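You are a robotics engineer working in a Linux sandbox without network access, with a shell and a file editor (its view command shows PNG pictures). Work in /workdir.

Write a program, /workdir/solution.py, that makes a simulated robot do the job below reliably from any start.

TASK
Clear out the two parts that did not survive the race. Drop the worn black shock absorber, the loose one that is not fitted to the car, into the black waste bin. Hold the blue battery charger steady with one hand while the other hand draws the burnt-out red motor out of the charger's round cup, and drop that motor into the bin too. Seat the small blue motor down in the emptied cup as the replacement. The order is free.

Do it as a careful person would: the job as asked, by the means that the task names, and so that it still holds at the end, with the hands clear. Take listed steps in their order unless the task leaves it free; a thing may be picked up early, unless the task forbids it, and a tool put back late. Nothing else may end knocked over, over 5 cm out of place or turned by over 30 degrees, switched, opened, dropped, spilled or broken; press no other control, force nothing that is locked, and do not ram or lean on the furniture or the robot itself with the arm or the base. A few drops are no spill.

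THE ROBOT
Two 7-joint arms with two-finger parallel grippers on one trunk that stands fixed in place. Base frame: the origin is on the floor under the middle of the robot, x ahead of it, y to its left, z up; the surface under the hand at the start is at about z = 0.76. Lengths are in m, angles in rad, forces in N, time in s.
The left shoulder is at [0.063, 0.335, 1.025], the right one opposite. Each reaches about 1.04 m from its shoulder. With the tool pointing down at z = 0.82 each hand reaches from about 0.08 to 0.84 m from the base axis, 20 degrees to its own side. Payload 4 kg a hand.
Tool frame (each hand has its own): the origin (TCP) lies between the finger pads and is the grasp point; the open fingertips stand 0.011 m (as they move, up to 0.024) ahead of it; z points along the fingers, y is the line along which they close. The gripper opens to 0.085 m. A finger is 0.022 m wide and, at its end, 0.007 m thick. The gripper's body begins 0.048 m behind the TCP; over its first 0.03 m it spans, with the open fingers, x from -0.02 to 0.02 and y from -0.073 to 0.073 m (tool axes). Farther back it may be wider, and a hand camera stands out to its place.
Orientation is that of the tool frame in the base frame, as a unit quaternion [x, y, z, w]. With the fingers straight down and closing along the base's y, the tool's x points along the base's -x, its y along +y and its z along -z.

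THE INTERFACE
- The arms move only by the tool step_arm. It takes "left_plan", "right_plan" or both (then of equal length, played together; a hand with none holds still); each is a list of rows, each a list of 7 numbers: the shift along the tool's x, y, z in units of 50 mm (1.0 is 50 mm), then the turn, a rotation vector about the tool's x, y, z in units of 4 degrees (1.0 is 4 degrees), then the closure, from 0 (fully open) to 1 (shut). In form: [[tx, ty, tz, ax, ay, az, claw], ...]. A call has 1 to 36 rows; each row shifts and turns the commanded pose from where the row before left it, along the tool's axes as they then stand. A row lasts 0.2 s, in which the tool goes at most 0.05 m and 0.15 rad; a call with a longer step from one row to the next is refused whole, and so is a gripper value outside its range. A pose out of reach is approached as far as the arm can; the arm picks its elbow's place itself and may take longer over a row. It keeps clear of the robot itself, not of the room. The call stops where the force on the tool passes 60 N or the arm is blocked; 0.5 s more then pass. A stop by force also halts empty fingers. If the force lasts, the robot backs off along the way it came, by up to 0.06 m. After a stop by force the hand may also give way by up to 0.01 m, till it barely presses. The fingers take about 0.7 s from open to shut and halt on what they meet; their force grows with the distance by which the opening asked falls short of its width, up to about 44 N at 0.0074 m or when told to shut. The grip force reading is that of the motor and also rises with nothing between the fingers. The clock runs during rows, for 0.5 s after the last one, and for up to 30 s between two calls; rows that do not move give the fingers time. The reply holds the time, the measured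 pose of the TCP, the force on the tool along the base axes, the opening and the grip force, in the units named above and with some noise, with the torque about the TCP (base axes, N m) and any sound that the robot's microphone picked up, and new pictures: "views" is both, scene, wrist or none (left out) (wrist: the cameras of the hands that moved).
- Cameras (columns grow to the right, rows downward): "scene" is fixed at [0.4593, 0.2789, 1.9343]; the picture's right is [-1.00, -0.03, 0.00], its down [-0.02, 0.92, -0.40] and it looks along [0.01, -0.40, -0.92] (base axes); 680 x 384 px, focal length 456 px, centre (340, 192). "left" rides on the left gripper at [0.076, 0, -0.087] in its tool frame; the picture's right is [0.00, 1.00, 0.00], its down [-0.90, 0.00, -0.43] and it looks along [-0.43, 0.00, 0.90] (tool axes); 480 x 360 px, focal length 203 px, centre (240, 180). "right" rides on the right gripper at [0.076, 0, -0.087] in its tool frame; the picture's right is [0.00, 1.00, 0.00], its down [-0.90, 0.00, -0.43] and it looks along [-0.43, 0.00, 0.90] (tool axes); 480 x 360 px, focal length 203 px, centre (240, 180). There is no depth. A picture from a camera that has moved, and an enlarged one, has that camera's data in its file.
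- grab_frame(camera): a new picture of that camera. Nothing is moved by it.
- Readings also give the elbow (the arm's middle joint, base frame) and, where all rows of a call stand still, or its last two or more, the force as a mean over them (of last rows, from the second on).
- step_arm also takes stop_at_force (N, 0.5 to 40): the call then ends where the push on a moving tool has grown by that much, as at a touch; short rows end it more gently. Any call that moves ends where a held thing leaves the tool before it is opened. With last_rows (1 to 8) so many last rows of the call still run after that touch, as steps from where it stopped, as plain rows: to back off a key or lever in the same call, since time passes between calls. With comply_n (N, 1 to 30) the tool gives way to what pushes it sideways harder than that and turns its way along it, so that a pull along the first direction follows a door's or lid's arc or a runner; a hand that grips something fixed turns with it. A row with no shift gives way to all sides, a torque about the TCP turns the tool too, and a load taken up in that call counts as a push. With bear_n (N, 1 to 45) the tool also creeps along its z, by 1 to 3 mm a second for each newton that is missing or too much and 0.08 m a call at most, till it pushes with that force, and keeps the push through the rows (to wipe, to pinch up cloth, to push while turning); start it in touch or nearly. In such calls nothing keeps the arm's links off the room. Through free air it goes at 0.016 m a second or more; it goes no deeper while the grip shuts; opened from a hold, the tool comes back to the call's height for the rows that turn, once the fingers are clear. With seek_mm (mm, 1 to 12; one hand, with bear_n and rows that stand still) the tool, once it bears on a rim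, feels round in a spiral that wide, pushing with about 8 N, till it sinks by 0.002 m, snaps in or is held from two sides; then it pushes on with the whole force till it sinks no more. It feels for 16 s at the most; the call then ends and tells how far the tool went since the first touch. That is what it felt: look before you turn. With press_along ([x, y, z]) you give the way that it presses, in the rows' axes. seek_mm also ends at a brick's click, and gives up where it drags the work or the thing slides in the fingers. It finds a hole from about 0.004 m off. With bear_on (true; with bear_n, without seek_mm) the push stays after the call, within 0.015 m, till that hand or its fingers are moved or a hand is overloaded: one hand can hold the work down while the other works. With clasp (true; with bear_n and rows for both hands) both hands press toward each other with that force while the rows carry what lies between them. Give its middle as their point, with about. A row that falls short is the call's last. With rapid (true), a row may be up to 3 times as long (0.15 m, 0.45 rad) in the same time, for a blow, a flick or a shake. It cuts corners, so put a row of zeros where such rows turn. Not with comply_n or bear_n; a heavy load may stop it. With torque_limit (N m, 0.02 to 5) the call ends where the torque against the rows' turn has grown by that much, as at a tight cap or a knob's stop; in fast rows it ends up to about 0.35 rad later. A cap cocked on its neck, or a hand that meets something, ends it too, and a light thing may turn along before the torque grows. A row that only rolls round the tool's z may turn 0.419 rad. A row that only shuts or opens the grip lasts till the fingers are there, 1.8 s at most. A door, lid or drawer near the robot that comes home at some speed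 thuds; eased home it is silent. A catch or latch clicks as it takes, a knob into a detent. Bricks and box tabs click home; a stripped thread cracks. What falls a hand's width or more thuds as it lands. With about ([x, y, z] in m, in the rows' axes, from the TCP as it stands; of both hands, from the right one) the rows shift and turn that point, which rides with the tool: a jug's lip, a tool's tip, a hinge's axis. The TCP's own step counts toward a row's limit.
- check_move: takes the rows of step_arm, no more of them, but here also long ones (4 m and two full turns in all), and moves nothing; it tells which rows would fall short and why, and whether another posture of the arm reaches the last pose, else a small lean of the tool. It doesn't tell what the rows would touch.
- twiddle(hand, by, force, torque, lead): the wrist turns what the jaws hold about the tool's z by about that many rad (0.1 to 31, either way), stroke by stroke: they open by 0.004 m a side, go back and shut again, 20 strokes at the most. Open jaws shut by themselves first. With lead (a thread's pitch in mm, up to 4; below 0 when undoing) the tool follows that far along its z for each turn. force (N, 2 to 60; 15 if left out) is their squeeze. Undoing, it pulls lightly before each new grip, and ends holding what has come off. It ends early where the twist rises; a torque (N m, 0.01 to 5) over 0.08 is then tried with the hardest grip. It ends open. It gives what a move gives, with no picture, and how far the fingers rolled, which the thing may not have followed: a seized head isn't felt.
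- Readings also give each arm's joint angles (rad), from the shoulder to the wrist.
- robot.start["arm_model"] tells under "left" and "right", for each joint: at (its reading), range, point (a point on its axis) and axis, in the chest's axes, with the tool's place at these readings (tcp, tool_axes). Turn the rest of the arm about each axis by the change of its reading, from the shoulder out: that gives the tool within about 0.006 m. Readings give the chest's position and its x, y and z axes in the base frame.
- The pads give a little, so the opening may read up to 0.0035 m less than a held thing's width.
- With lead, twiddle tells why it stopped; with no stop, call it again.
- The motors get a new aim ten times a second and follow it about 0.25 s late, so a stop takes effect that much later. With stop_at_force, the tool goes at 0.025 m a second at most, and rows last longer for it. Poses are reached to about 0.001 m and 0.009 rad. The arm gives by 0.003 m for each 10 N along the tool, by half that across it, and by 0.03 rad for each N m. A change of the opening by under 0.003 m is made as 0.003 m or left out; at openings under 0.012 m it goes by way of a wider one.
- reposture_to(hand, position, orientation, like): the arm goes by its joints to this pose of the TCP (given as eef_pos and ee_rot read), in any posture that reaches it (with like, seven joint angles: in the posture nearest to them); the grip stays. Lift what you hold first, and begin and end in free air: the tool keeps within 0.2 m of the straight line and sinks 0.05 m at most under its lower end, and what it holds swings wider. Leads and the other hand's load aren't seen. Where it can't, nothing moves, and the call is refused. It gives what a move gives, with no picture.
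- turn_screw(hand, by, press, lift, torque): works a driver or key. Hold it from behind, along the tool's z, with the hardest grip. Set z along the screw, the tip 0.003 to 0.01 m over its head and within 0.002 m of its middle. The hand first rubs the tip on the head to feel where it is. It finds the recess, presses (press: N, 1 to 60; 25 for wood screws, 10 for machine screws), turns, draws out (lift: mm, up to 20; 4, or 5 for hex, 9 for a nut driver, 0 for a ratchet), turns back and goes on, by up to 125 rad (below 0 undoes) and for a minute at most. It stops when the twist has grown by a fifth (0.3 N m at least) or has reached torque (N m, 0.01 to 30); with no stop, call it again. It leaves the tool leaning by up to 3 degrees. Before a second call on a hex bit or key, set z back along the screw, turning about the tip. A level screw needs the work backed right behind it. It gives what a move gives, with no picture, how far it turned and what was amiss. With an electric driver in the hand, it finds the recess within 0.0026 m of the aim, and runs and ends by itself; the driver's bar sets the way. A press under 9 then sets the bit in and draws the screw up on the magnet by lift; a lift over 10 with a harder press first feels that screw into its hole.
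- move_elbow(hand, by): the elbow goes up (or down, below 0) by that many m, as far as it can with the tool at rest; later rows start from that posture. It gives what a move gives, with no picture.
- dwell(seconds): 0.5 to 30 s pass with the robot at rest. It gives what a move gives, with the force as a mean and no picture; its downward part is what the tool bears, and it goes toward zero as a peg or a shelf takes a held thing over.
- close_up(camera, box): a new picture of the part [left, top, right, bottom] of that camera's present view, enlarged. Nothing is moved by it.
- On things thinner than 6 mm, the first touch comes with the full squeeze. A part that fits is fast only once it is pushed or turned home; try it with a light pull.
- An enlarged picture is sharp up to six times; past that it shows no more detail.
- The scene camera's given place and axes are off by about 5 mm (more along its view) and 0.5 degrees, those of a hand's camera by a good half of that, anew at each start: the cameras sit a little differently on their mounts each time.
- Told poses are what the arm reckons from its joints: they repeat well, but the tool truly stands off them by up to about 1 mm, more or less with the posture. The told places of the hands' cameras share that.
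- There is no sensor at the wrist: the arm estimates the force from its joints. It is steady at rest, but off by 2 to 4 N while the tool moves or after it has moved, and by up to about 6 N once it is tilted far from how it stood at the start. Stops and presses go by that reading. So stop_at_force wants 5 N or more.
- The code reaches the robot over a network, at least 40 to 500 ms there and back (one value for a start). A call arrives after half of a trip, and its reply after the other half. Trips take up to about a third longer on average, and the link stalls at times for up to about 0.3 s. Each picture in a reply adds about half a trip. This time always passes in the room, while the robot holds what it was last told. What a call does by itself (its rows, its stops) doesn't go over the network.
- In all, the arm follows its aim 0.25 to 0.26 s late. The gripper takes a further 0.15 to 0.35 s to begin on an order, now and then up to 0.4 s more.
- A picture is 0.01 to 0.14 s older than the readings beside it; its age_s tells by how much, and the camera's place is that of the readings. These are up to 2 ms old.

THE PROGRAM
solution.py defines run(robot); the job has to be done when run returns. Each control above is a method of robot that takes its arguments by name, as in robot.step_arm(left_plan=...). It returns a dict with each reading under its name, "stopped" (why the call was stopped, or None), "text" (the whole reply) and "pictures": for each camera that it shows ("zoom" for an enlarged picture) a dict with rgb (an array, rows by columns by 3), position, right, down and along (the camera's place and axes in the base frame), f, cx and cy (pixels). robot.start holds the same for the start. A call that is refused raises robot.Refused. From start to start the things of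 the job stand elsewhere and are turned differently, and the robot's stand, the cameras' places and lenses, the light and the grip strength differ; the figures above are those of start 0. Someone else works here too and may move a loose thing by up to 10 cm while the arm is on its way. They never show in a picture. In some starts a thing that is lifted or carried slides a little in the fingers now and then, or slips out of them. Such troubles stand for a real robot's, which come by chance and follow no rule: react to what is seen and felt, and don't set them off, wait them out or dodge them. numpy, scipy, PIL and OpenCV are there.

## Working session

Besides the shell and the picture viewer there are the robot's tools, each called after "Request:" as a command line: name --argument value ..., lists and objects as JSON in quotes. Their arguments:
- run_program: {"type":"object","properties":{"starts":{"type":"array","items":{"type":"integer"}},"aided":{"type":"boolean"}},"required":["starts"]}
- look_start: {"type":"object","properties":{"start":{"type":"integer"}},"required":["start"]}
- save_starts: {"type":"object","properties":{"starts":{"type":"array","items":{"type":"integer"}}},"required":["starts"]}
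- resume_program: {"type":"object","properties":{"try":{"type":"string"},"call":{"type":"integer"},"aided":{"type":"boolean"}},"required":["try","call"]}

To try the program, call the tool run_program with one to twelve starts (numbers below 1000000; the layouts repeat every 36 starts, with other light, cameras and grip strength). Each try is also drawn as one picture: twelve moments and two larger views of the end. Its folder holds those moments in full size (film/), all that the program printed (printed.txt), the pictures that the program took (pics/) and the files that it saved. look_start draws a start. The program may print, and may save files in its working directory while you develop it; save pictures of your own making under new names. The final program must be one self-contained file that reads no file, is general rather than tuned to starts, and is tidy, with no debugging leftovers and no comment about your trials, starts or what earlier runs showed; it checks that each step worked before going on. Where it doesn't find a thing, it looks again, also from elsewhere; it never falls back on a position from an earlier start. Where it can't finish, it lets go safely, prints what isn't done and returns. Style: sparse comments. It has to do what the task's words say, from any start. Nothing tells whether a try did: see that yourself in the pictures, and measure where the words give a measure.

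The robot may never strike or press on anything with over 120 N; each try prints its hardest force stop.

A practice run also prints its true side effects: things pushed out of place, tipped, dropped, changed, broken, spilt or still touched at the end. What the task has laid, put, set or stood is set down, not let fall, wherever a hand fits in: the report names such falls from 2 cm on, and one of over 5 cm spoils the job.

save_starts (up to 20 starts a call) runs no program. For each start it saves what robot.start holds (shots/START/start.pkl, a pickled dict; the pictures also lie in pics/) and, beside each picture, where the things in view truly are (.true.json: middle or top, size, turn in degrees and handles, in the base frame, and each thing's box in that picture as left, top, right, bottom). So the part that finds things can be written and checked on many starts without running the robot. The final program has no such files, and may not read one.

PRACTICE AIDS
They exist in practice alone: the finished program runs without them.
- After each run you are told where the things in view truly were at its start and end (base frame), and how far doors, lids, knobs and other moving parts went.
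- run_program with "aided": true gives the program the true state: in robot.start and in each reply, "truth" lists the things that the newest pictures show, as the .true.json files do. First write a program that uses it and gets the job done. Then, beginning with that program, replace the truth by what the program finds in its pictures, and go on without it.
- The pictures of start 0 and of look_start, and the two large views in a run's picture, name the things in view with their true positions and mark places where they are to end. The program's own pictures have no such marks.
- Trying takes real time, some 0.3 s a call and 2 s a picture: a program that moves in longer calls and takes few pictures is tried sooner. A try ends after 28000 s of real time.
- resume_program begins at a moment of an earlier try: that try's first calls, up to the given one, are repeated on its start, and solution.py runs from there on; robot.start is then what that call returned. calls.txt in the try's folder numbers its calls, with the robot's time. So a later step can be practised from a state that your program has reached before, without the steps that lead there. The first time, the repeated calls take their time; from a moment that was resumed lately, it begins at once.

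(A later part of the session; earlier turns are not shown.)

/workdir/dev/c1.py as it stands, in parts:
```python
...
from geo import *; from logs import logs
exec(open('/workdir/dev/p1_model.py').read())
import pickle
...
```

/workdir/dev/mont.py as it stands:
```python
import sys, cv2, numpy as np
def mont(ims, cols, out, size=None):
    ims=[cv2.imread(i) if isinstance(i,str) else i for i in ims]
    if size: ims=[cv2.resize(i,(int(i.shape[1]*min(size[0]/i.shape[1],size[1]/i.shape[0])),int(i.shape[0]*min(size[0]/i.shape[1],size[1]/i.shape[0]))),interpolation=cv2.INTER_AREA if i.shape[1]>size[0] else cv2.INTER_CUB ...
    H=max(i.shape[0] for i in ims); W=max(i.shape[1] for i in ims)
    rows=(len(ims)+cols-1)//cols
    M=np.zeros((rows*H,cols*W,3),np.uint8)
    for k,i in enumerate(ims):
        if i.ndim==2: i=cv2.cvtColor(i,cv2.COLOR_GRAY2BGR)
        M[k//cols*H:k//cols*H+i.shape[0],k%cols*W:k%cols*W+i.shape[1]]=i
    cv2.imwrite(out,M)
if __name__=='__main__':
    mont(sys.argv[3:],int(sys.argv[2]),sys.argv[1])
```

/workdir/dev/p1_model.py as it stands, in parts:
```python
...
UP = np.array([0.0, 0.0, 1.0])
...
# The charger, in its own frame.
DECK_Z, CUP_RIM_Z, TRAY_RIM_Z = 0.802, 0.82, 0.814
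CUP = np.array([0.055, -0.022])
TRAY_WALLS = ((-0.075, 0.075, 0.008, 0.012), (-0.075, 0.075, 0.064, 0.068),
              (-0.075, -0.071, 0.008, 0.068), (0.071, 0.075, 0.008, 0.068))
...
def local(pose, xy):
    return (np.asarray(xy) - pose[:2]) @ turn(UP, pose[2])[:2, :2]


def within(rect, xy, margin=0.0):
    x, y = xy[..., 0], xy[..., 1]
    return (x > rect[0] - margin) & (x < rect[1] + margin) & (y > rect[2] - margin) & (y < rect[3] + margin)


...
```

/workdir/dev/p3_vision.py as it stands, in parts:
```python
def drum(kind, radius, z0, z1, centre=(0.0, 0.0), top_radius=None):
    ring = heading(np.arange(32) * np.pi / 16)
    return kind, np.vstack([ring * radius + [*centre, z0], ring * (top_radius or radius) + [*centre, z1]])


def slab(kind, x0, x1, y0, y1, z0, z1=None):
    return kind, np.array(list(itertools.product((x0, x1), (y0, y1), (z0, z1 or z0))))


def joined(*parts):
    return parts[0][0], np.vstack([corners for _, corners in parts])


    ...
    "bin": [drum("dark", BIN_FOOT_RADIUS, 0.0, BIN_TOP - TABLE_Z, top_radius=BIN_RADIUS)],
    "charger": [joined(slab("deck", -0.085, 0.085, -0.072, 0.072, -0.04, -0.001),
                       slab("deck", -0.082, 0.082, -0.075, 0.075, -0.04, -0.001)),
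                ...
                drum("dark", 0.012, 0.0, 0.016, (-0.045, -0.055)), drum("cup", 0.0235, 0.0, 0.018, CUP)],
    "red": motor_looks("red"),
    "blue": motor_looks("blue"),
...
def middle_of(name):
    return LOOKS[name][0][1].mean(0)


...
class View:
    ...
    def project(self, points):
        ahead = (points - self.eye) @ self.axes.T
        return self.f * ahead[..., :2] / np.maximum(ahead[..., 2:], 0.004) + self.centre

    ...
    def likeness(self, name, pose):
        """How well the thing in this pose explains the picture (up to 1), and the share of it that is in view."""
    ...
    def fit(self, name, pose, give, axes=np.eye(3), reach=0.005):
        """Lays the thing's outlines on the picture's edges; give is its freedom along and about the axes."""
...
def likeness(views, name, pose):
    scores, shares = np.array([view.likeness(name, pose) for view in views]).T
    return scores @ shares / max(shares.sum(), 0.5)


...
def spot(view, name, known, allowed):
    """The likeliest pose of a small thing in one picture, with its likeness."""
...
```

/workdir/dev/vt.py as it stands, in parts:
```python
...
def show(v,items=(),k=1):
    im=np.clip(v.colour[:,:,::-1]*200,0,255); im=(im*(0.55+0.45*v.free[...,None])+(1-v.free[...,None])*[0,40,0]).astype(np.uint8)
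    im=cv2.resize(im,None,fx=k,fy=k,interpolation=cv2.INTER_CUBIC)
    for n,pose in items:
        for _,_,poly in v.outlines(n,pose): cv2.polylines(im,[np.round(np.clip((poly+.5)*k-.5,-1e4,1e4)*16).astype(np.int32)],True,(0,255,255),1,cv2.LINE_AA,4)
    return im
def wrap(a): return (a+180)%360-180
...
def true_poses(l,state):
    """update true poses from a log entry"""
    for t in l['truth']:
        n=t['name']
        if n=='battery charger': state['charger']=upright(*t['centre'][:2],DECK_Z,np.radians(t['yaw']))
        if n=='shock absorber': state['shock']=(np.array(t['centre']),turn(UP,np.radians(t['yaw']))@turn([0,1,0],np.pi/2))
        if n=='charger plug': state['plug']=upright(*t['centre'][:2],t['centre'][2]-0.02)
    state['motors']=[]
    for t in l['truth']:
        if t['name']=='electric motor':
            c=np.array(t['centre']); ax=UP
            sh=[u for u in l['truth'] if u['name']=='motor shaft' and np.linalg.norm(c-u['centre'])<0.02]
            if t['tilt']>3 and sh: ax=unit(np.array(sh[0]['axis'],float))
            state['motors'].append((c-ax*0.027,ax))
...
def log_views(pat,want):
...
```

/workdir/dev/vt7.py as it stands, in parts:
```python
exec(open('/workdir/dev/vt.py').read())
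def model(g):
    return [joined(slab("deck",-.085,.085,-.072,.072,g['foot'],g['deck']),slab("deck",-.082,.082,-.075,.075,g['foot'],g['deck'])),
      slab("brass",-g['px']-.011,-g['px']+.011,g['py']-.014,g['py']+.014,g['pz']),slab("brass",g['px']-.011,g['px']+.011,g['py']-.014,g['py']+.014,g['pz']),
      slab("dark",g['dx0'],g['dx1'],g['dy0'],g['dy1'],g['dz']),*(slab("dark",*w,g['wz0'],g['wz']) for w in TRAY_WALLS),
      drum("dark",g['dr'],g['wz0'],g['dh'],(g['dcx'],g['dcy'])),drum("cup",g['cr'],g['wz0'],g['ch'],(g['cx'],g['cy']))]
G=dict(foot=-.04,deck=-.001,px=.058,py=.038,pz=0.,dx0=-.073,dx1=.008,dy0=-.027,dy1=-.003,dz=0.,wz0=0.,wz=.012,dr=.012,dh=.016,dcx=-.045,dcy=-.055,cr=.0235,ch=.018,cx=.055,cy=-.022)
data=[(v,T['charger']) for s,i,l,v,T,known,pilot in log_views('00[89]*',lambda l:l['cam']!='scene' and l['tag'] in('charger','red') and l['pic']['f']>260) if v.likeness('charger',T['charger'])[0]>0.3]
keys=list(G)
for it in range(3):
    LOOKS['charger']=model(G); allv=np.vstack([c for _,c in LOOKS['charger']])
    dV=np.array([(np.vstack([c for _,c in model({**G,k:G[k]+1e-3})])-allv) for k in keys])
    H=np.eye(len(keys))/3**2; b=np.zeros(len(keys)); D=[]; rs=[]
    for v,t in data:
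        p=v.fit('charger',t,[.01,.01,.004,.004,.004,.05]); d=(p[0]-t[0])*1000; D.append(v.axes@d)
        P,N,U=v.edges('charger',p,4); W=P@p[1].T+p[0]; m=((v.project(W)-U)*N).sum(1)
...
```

```bash
cd /workdir; python3 - <<'E'
import sys; sys.path.insert(0,'dev')
from geo import *
exec(open('dev/p1_model.py').read())
print(np.mean([local(np.r_[T['battery charger']['centre'][:2],np.radians(T['battery charger']['yaw'])],T['red']['centre'][:2]) for T in map(truth_of,range(36))],0))
p='/workdir/dev/p3_vision.py'; s=open(p).read()
a=s.index('    "charger": [joined'); b=s.index('    "red": motor_looks')
s=s[:a]+'''    "charger": [joined(slab("deck", -0.085, 0.085, -0.072, 0.072, -0.04, 0.0),
                       slab("deck", -0.082, 0.082, -0.075, 0.075, -0.04, 0.0)),
                slab("brass", -0.069, -0.047, 0.024, 0.052, 0.0), slab("brass", 0.047, 0.069, 0.024, 0.052, 0.0),
                slab("dark", -0.0727, 0.0077, -0.0262, -0.0024, 0.0), *(slab("dark", *wall, 0.0, 0.0115) for wall in TRAY_WALLS),
                drum("dark", 0.0118, 0.0, 0.0155, DIAL), drum("cup", 0.0236, 0.0, 0.018, CUP)],
'''+s[b:]
s=s.replace("(z0, z1 or z0)","(z0, z0 if z1 is None else z1)")
open(p,'w').write(s)
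p='/workdir/dev/p1_model.py'; s=open(p).read()
s=s.replace("DECK_Z, CUP_RIM_Z, TRAY_RIM_Z = 0.802, 0.82, 0.814\nCUP = np.array([0.055, -0.022])","DECK_Z, CUP_FLOOR_Z, CUP_RIM_Z, TRAY_RIM_Z = 0.8, 0.802, 0.82, 0.812\nCUP, DIAL, KEY = np.array([[0.055, -0.022], [-0.045, -0.055], [0.005, -0.056]])")
open(p,'w').write(s)
E
python3 dev/vt6.py | head -2
cat > dev/vt8.py <<'E'
exec(open('/workdir/dev/vt.py').read())
ims=[]; last=None
def allowed_for(known): return lambda p: within((-0.72,0.14,-0.57,0.6),local(known['bench'],p[:2]))
name=sys.argv[1]; tags=sys.argv[2].split(',')
for s,i,l,v,T,known,pilot in log_views(sys.argv[3] if len(sys.argv)>3 else '00[89]*',lambda l:l['cam']!='scene' and l['tag'] in tags and l['pic']['f']>260):
    sc,p=spot(v,name,known,allowed_for(known))
    if s!=last: print('\n',s,end=': ')
    last=s
    if p is None: print(l['tag'][:3],'none',end=' | '); continue
    q=v.fit(name,p,[.01,.01,.008,.15,.15,.15]); sc2=v.likeness(name,q)[0]
    if name in('red','blue'):
        b,a=min(T['motors'],key=lambda m:np.linalg.norm(m[0]-q[0])); e=q[0]+q[1][:,2]*.03-b-a*.03; ang=np.degrees(np.arccos(min(1,a@q[1][:,2])))
    else: e=q[0]-T[name][0]; ang=wrap(np.degrees(np.arctan2(q[1][1,2],q[1][0,2])))
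    print(l['tag'][:3],round(sc,2),round(sc2,2),(e*1000).round().astype(int),round(ang),end=' | ')
    c=v.project(q[0]+q[1]@middle_of(name)).astype(int); im=np.pad(show(v,[(name,q)]),((120,120),(120,120),(0,0))); c=np.clip(c,0,[480,360])
    ims.append((min(sc2,1.5-np.linalg.norm(e)*150),im[c[1]:c[1]+240,c[0]:c[0]+240]))
ims.sort(key=lambda x:x[0]); mont([i for _,i in ims[:12]],6,f'v/{name}.png')
E
python3 dev/vt8.py red red; python3 dev/vt8.py blue blue,survey; python3 dev/vt8.py shock shock,survey;  python3 dev/mont.py v/a.png 1 v/red.png v/blue.png v/shock.png
```

```text
[ 0.05495955 -0.02181576]
0 [-0.   0.1  1.2] [1.2 1.3 1. ]
1 [-0.3 -0.6 -0.2] [0.9 0.5 0.8]

 0: red 0.91 0.91 [-1  0  0] 1 | 
 1: red 0.92 0.93 [0 1 0] 2 | 
 5: red 0.93 0.93 [-2  0 -1] 3 | 
 8: red 0.92 0.92 [0 0 0] 2 | 
 10: red 0.91 0.92 [-2  3  1] 2 | red 0.82 0.82 [-2  1 -1] 9 | 
 11: red 0.92 0.92 [0 0 1] 2 | 
 2: red 0.91 0.89 [1 1 0] 3 | 
 3: red 0.93 0.93 [-1  2  0] 3 | red 0.73 0.82 [ 0  1 -8] 1 | red 0.28 0.3 [-17  -8  -5] 88 | 
 4: red 0.91 0.92 [0 1 0] 2 | 
 6: red 0.93 0.94 [ 1 -2  1] 3 | 
 7: red 0.91 0.92 [ 1 -2  1] 3 | 
 9: red 0.92 0.92 [-1 -1  0] 3 | 
 0: blu 0.78 0.85 [ 1  0 -3] 3 | blu 0.8 0.85 [ 2  0 -3] 1 | blu 0.9 0.92 [ 1  1 -1] 3 | 
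 1: blu 0.8 0.85 [ 0 -1 -3] 1 | blu 0.91 0.93 [ 0 -1  1] 1 | 
 5: blu 0.71 0.78 [ 2 -1 -3] 5 | blu 0.84 0.88 [ 2 -1 -5] 2 | 
 8: blu 0.86 0.81 [-1 -1 -2] 5 | blu 0.92 0.93 [ 0 -3 -3] 2 | 
 10: sur 0.58 0.67 [ 0 -3 -6] 1 | blu 0.8 0.88 [ 1 -1 -4] 2 | blu 0.89 0.9 [ 0 -1 -2] 3 | 
 11: sur 0.61 0.72 [ 2  2 -6] 2 | blu 0.77 0.85 [ 0 -1 -4] 2 | blu 0.9 0.91 [ 1  0 -1] 2 | 
 2: sur 0.59 0.64 [ 2  1 -4] 0 | blu 0.81 0.85 [ 1  1 -2] 3 | blu 0.92 0.91 [ 1 -1  0] 2 | 
 3: sur 0.61 0.69 [ 3  1 -5] 1 | blu 0.79 0.84 [ 2  0 -2] 2 | blu 0.73 0.81 [ 2  1 -5] 4 | blu none | 
 4: sur 0.64 0.73 [ 2  0 -5] 3 | blu 0.6 0.66 [ 1  0 -3] 1 | 
 6: sur 0.64 0.72 [ 2  2 -4] 1 | blu 0.8 0.84 [ 1  0 -2] 1 | blu 0.89 0.89 [1 1 0] 0 | 
 7: sur 0.65 0.77 [ 2  3 -7] 2 | blu 0.83 0.84 [ 2 -1  0] 4 | blu 0.9 0.89 [ 1 -1  2] 3 | 
 9: sur 0.67 0.75 [ 5  3 -5] 2 | blu 0.56 0.62 [ 1 -1 -5] 0 | blu 0.55 0.61 [ 1  0 -5] 1 | blu 0.82 0.81 [ 1  0 -2] 0 | 
 0: sho 0.72 0.71 [ 1  0 -1] -98 | sho 0.74 0.79 [ 1 -1 -4] -69 | 
 1: sho 0.73 0.79 [ 0  1 -4] -99 | 
 5: sho 0.71 0.71 [ 0 -2 -5] -98 | 
 8: sho 0.77 0.8 [-1 -3 -3] 82 | 
 10: sur 0.7 0.7 [  2  -7 -14] -99 | sho 0.7 0.73 [ 1 -1 -5] -98 | 
 11: sur 0.78 0.74 [140  85   0] 2 | sho 0.83 0.82 [ 0 -1 -4] -98 | 
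 2: sur 0.98 0.98 [139 108   0] 2 | sho 0.74 0.76 [ 1 -1 -4] -98 | 
 3: sur 0.71 0.7 [  7 -11 -14] -99 | 
 4: sur 0.91 0.91 [183  78   0] -67 | sho 0.78 0.78 [ 0 -1 -3] -98 | 
 6: sur 0.96 0.73 [138 104   3] -95 | sho 0.79 0.81 [ 1  3 -2] -99 | 
 7: sur 0.74 0.74 [  3  -4 -11] -99 | sho 0.71 0.68 [ 3 -4 -7] -99 | 
 9: sur 0.94 0.94 [222 105   0] 3 | sho 0.79 0.83 [ 2  3 -3] -99 | 
```

View /workdir/v/a.png

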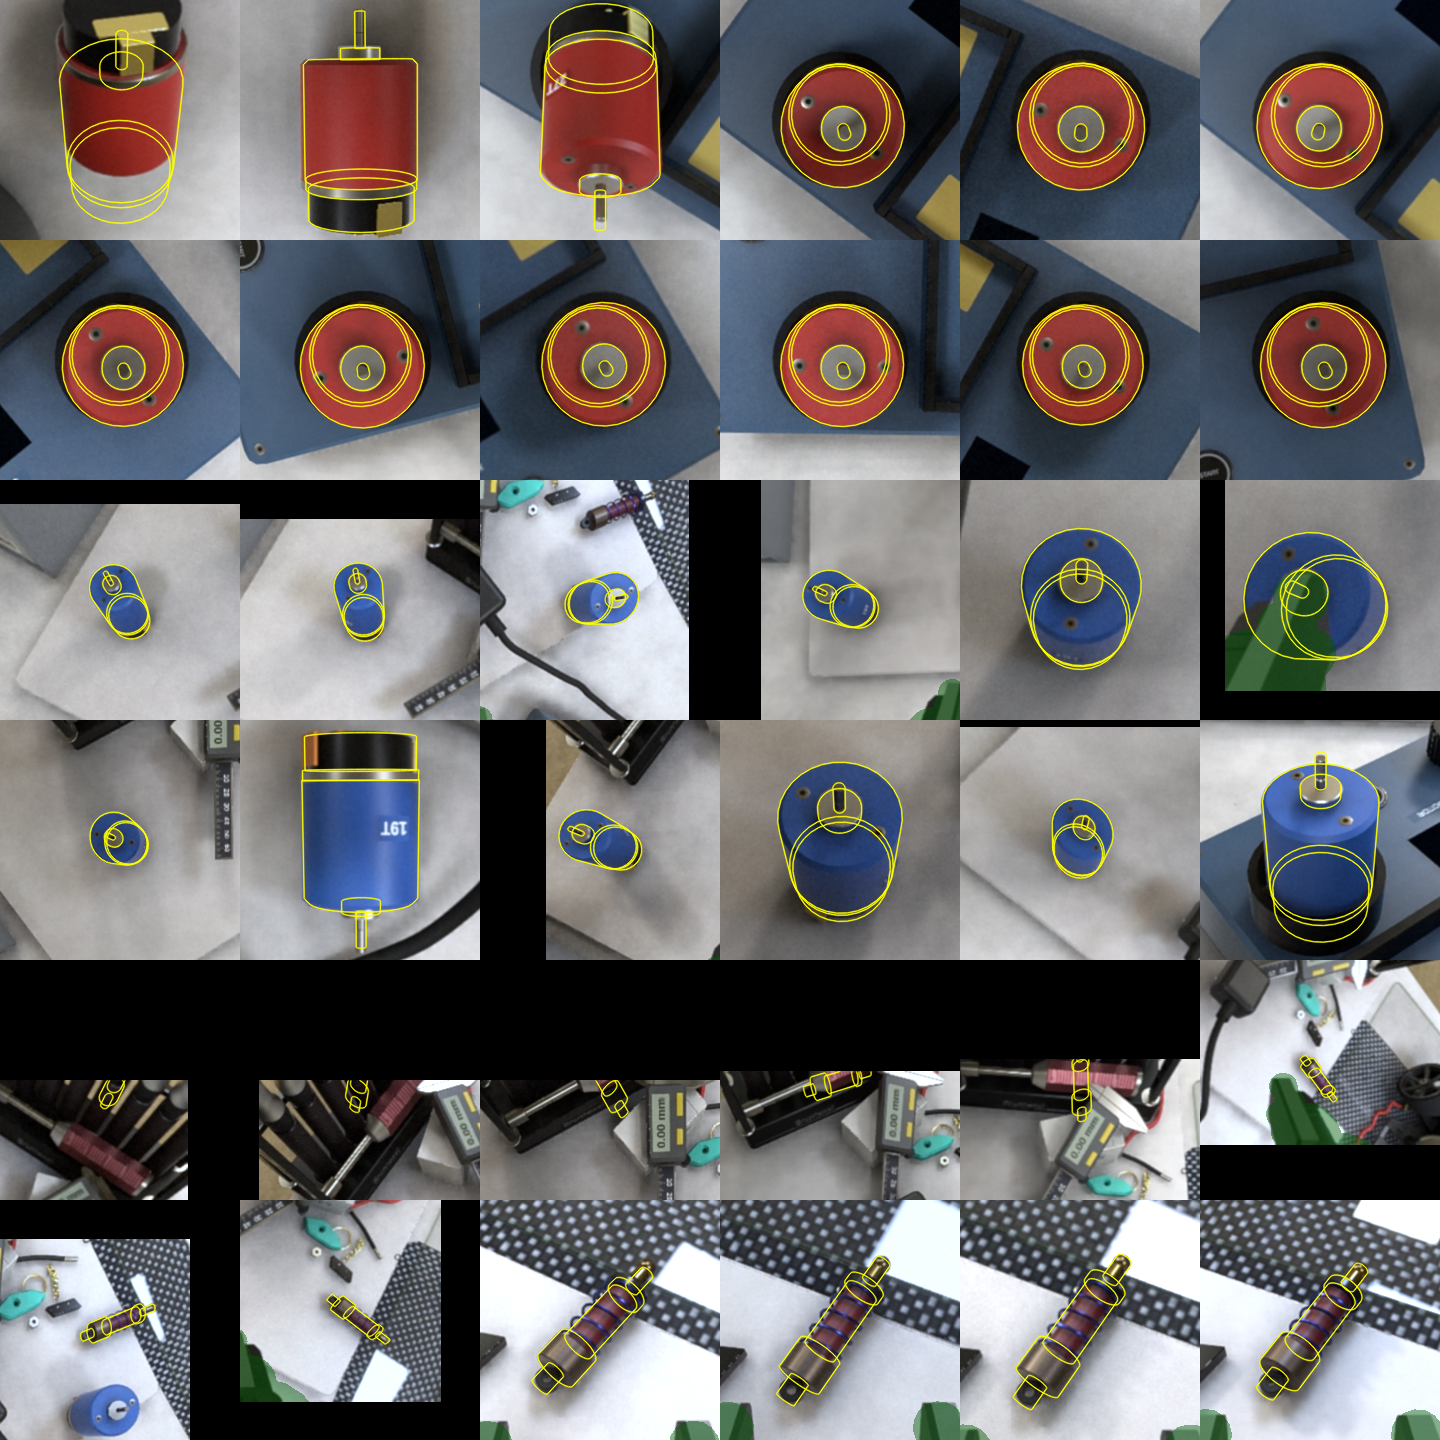

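```bash
cd /workdir; python3 - <<'E'
s=open('dev/vt7.py').read()
a=s.index('def model'); b=s.index('keys=list(G)')
s=s[:a]+'''kind=sys.argv[1]
def model(g,c=None):
    if kind=='shock': return [drum("plum",g['r'],g['a'],g['b']),drum("dim",g['cr'],g['c'],g['a']),drum("dim",g['er'],-.03,g['c']),drum("dim",g['kr'],g['b'],g['k']),drum("gold",.0028,.021,.03)]
    return [joined(drum(c,g['r'],g['z0'],g['z1']),drum(c,g['r2'],g['z0'],g['z2'])),drum("dark",g['br'],0,.01),drum("any",.0178,.01,g['z0']),drum("any",g['sr'],g['z2'],g['sz']),drum("any",.0016,g['sz'],.066)]
G=dict(r=.018,z0=.013,z1=.0495,r2=.0165,z2=.051,br=.017,sr=.0062,sz=.0545) if kind!='shock' else dict(r=.006,a=-.01,b=.016,cr=.008,c=-.022,er=.0035,kr=.007,k=.019)
data=[]
for s,i,l,v,T,known,pilot in log_views('00[89]*',lambda l:l['cam']!='scene' and l['tag'] in(('red','blue') if kind!='shock' else('shock',)) and l['pic']['f']>260):
    n=l['tag']
    if n=='shock':
        sc,p=spot(v,n,known,lambda p:np.linalg.norm(p-T['shock'][0])<.03); data.append((v,(T['shock'][0],p[1]),n)); continue
    for b,ax in T['motors']:
        t=(b,Rotation.align_vectors([ax],[UP])[0].as_matrix())
        if v.likeness(n,t)[0]>0.5 and v.likeness(n,t)[1]>.8: data.append((v,t,n))
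'''+s[b:]
s=s.replace("LOOKS['charger']=model(G); allv=np.vstack([c for _,c in LOOKS['charger']])","LOOKS.update({n:model(G,n) for n in(('red','blue') if kind!='shock' else('shock',))}); allv=np.vstack([c for _,c in model(G)])")
s=s.replace("for v,t in data:","for v,t,nm in data:").replace("v.fit('charger',t,[.01,.01,.004,.004,.004,.05])","v.fit(nm,t,[.003,.003,.002,.006,.006,.1 if nm=='shock' else .006])").replace("'charger'","nm").replace("[1e-3]","[.01]")
open('dev/vt9.py','w').write(s)
E
python3 dev/vt9.py motor; python3 dev/vt9.py shock
```

```text
[ 0.1 -0.6  1.3] [0.8 0.7 1.4] 0.216
[ 0.1 -0.5  0.1] [0.8 0.8 1.6] 0.2
[ 0.1 -0.5 -0.2] [0.8 0.8 1.5] 0.17
{'r': 18.0, 'z0': 13.0, 'z1': 48.1, 'r2': 15.2, 'z2': 50.8, 'br': 16.9, 'sr': 6.5, 'sz': 53.4}
[-0.4 -0.4  1.4] [0.4 1.3 0.9] 0.883
[-0.4 -0.5  1.8] [0.4 1.3 1. ] 0.698
[-0.3 -0.5  1.5] [0.4 1.3 0.9] 0.597
{'r': 6.1, 'a': -10.1, 'b': 15.6, 'cr': 7.8, 'c': -22.5, 'er': 3.6, 'kr': 7.1, 'k': 18.8}
```

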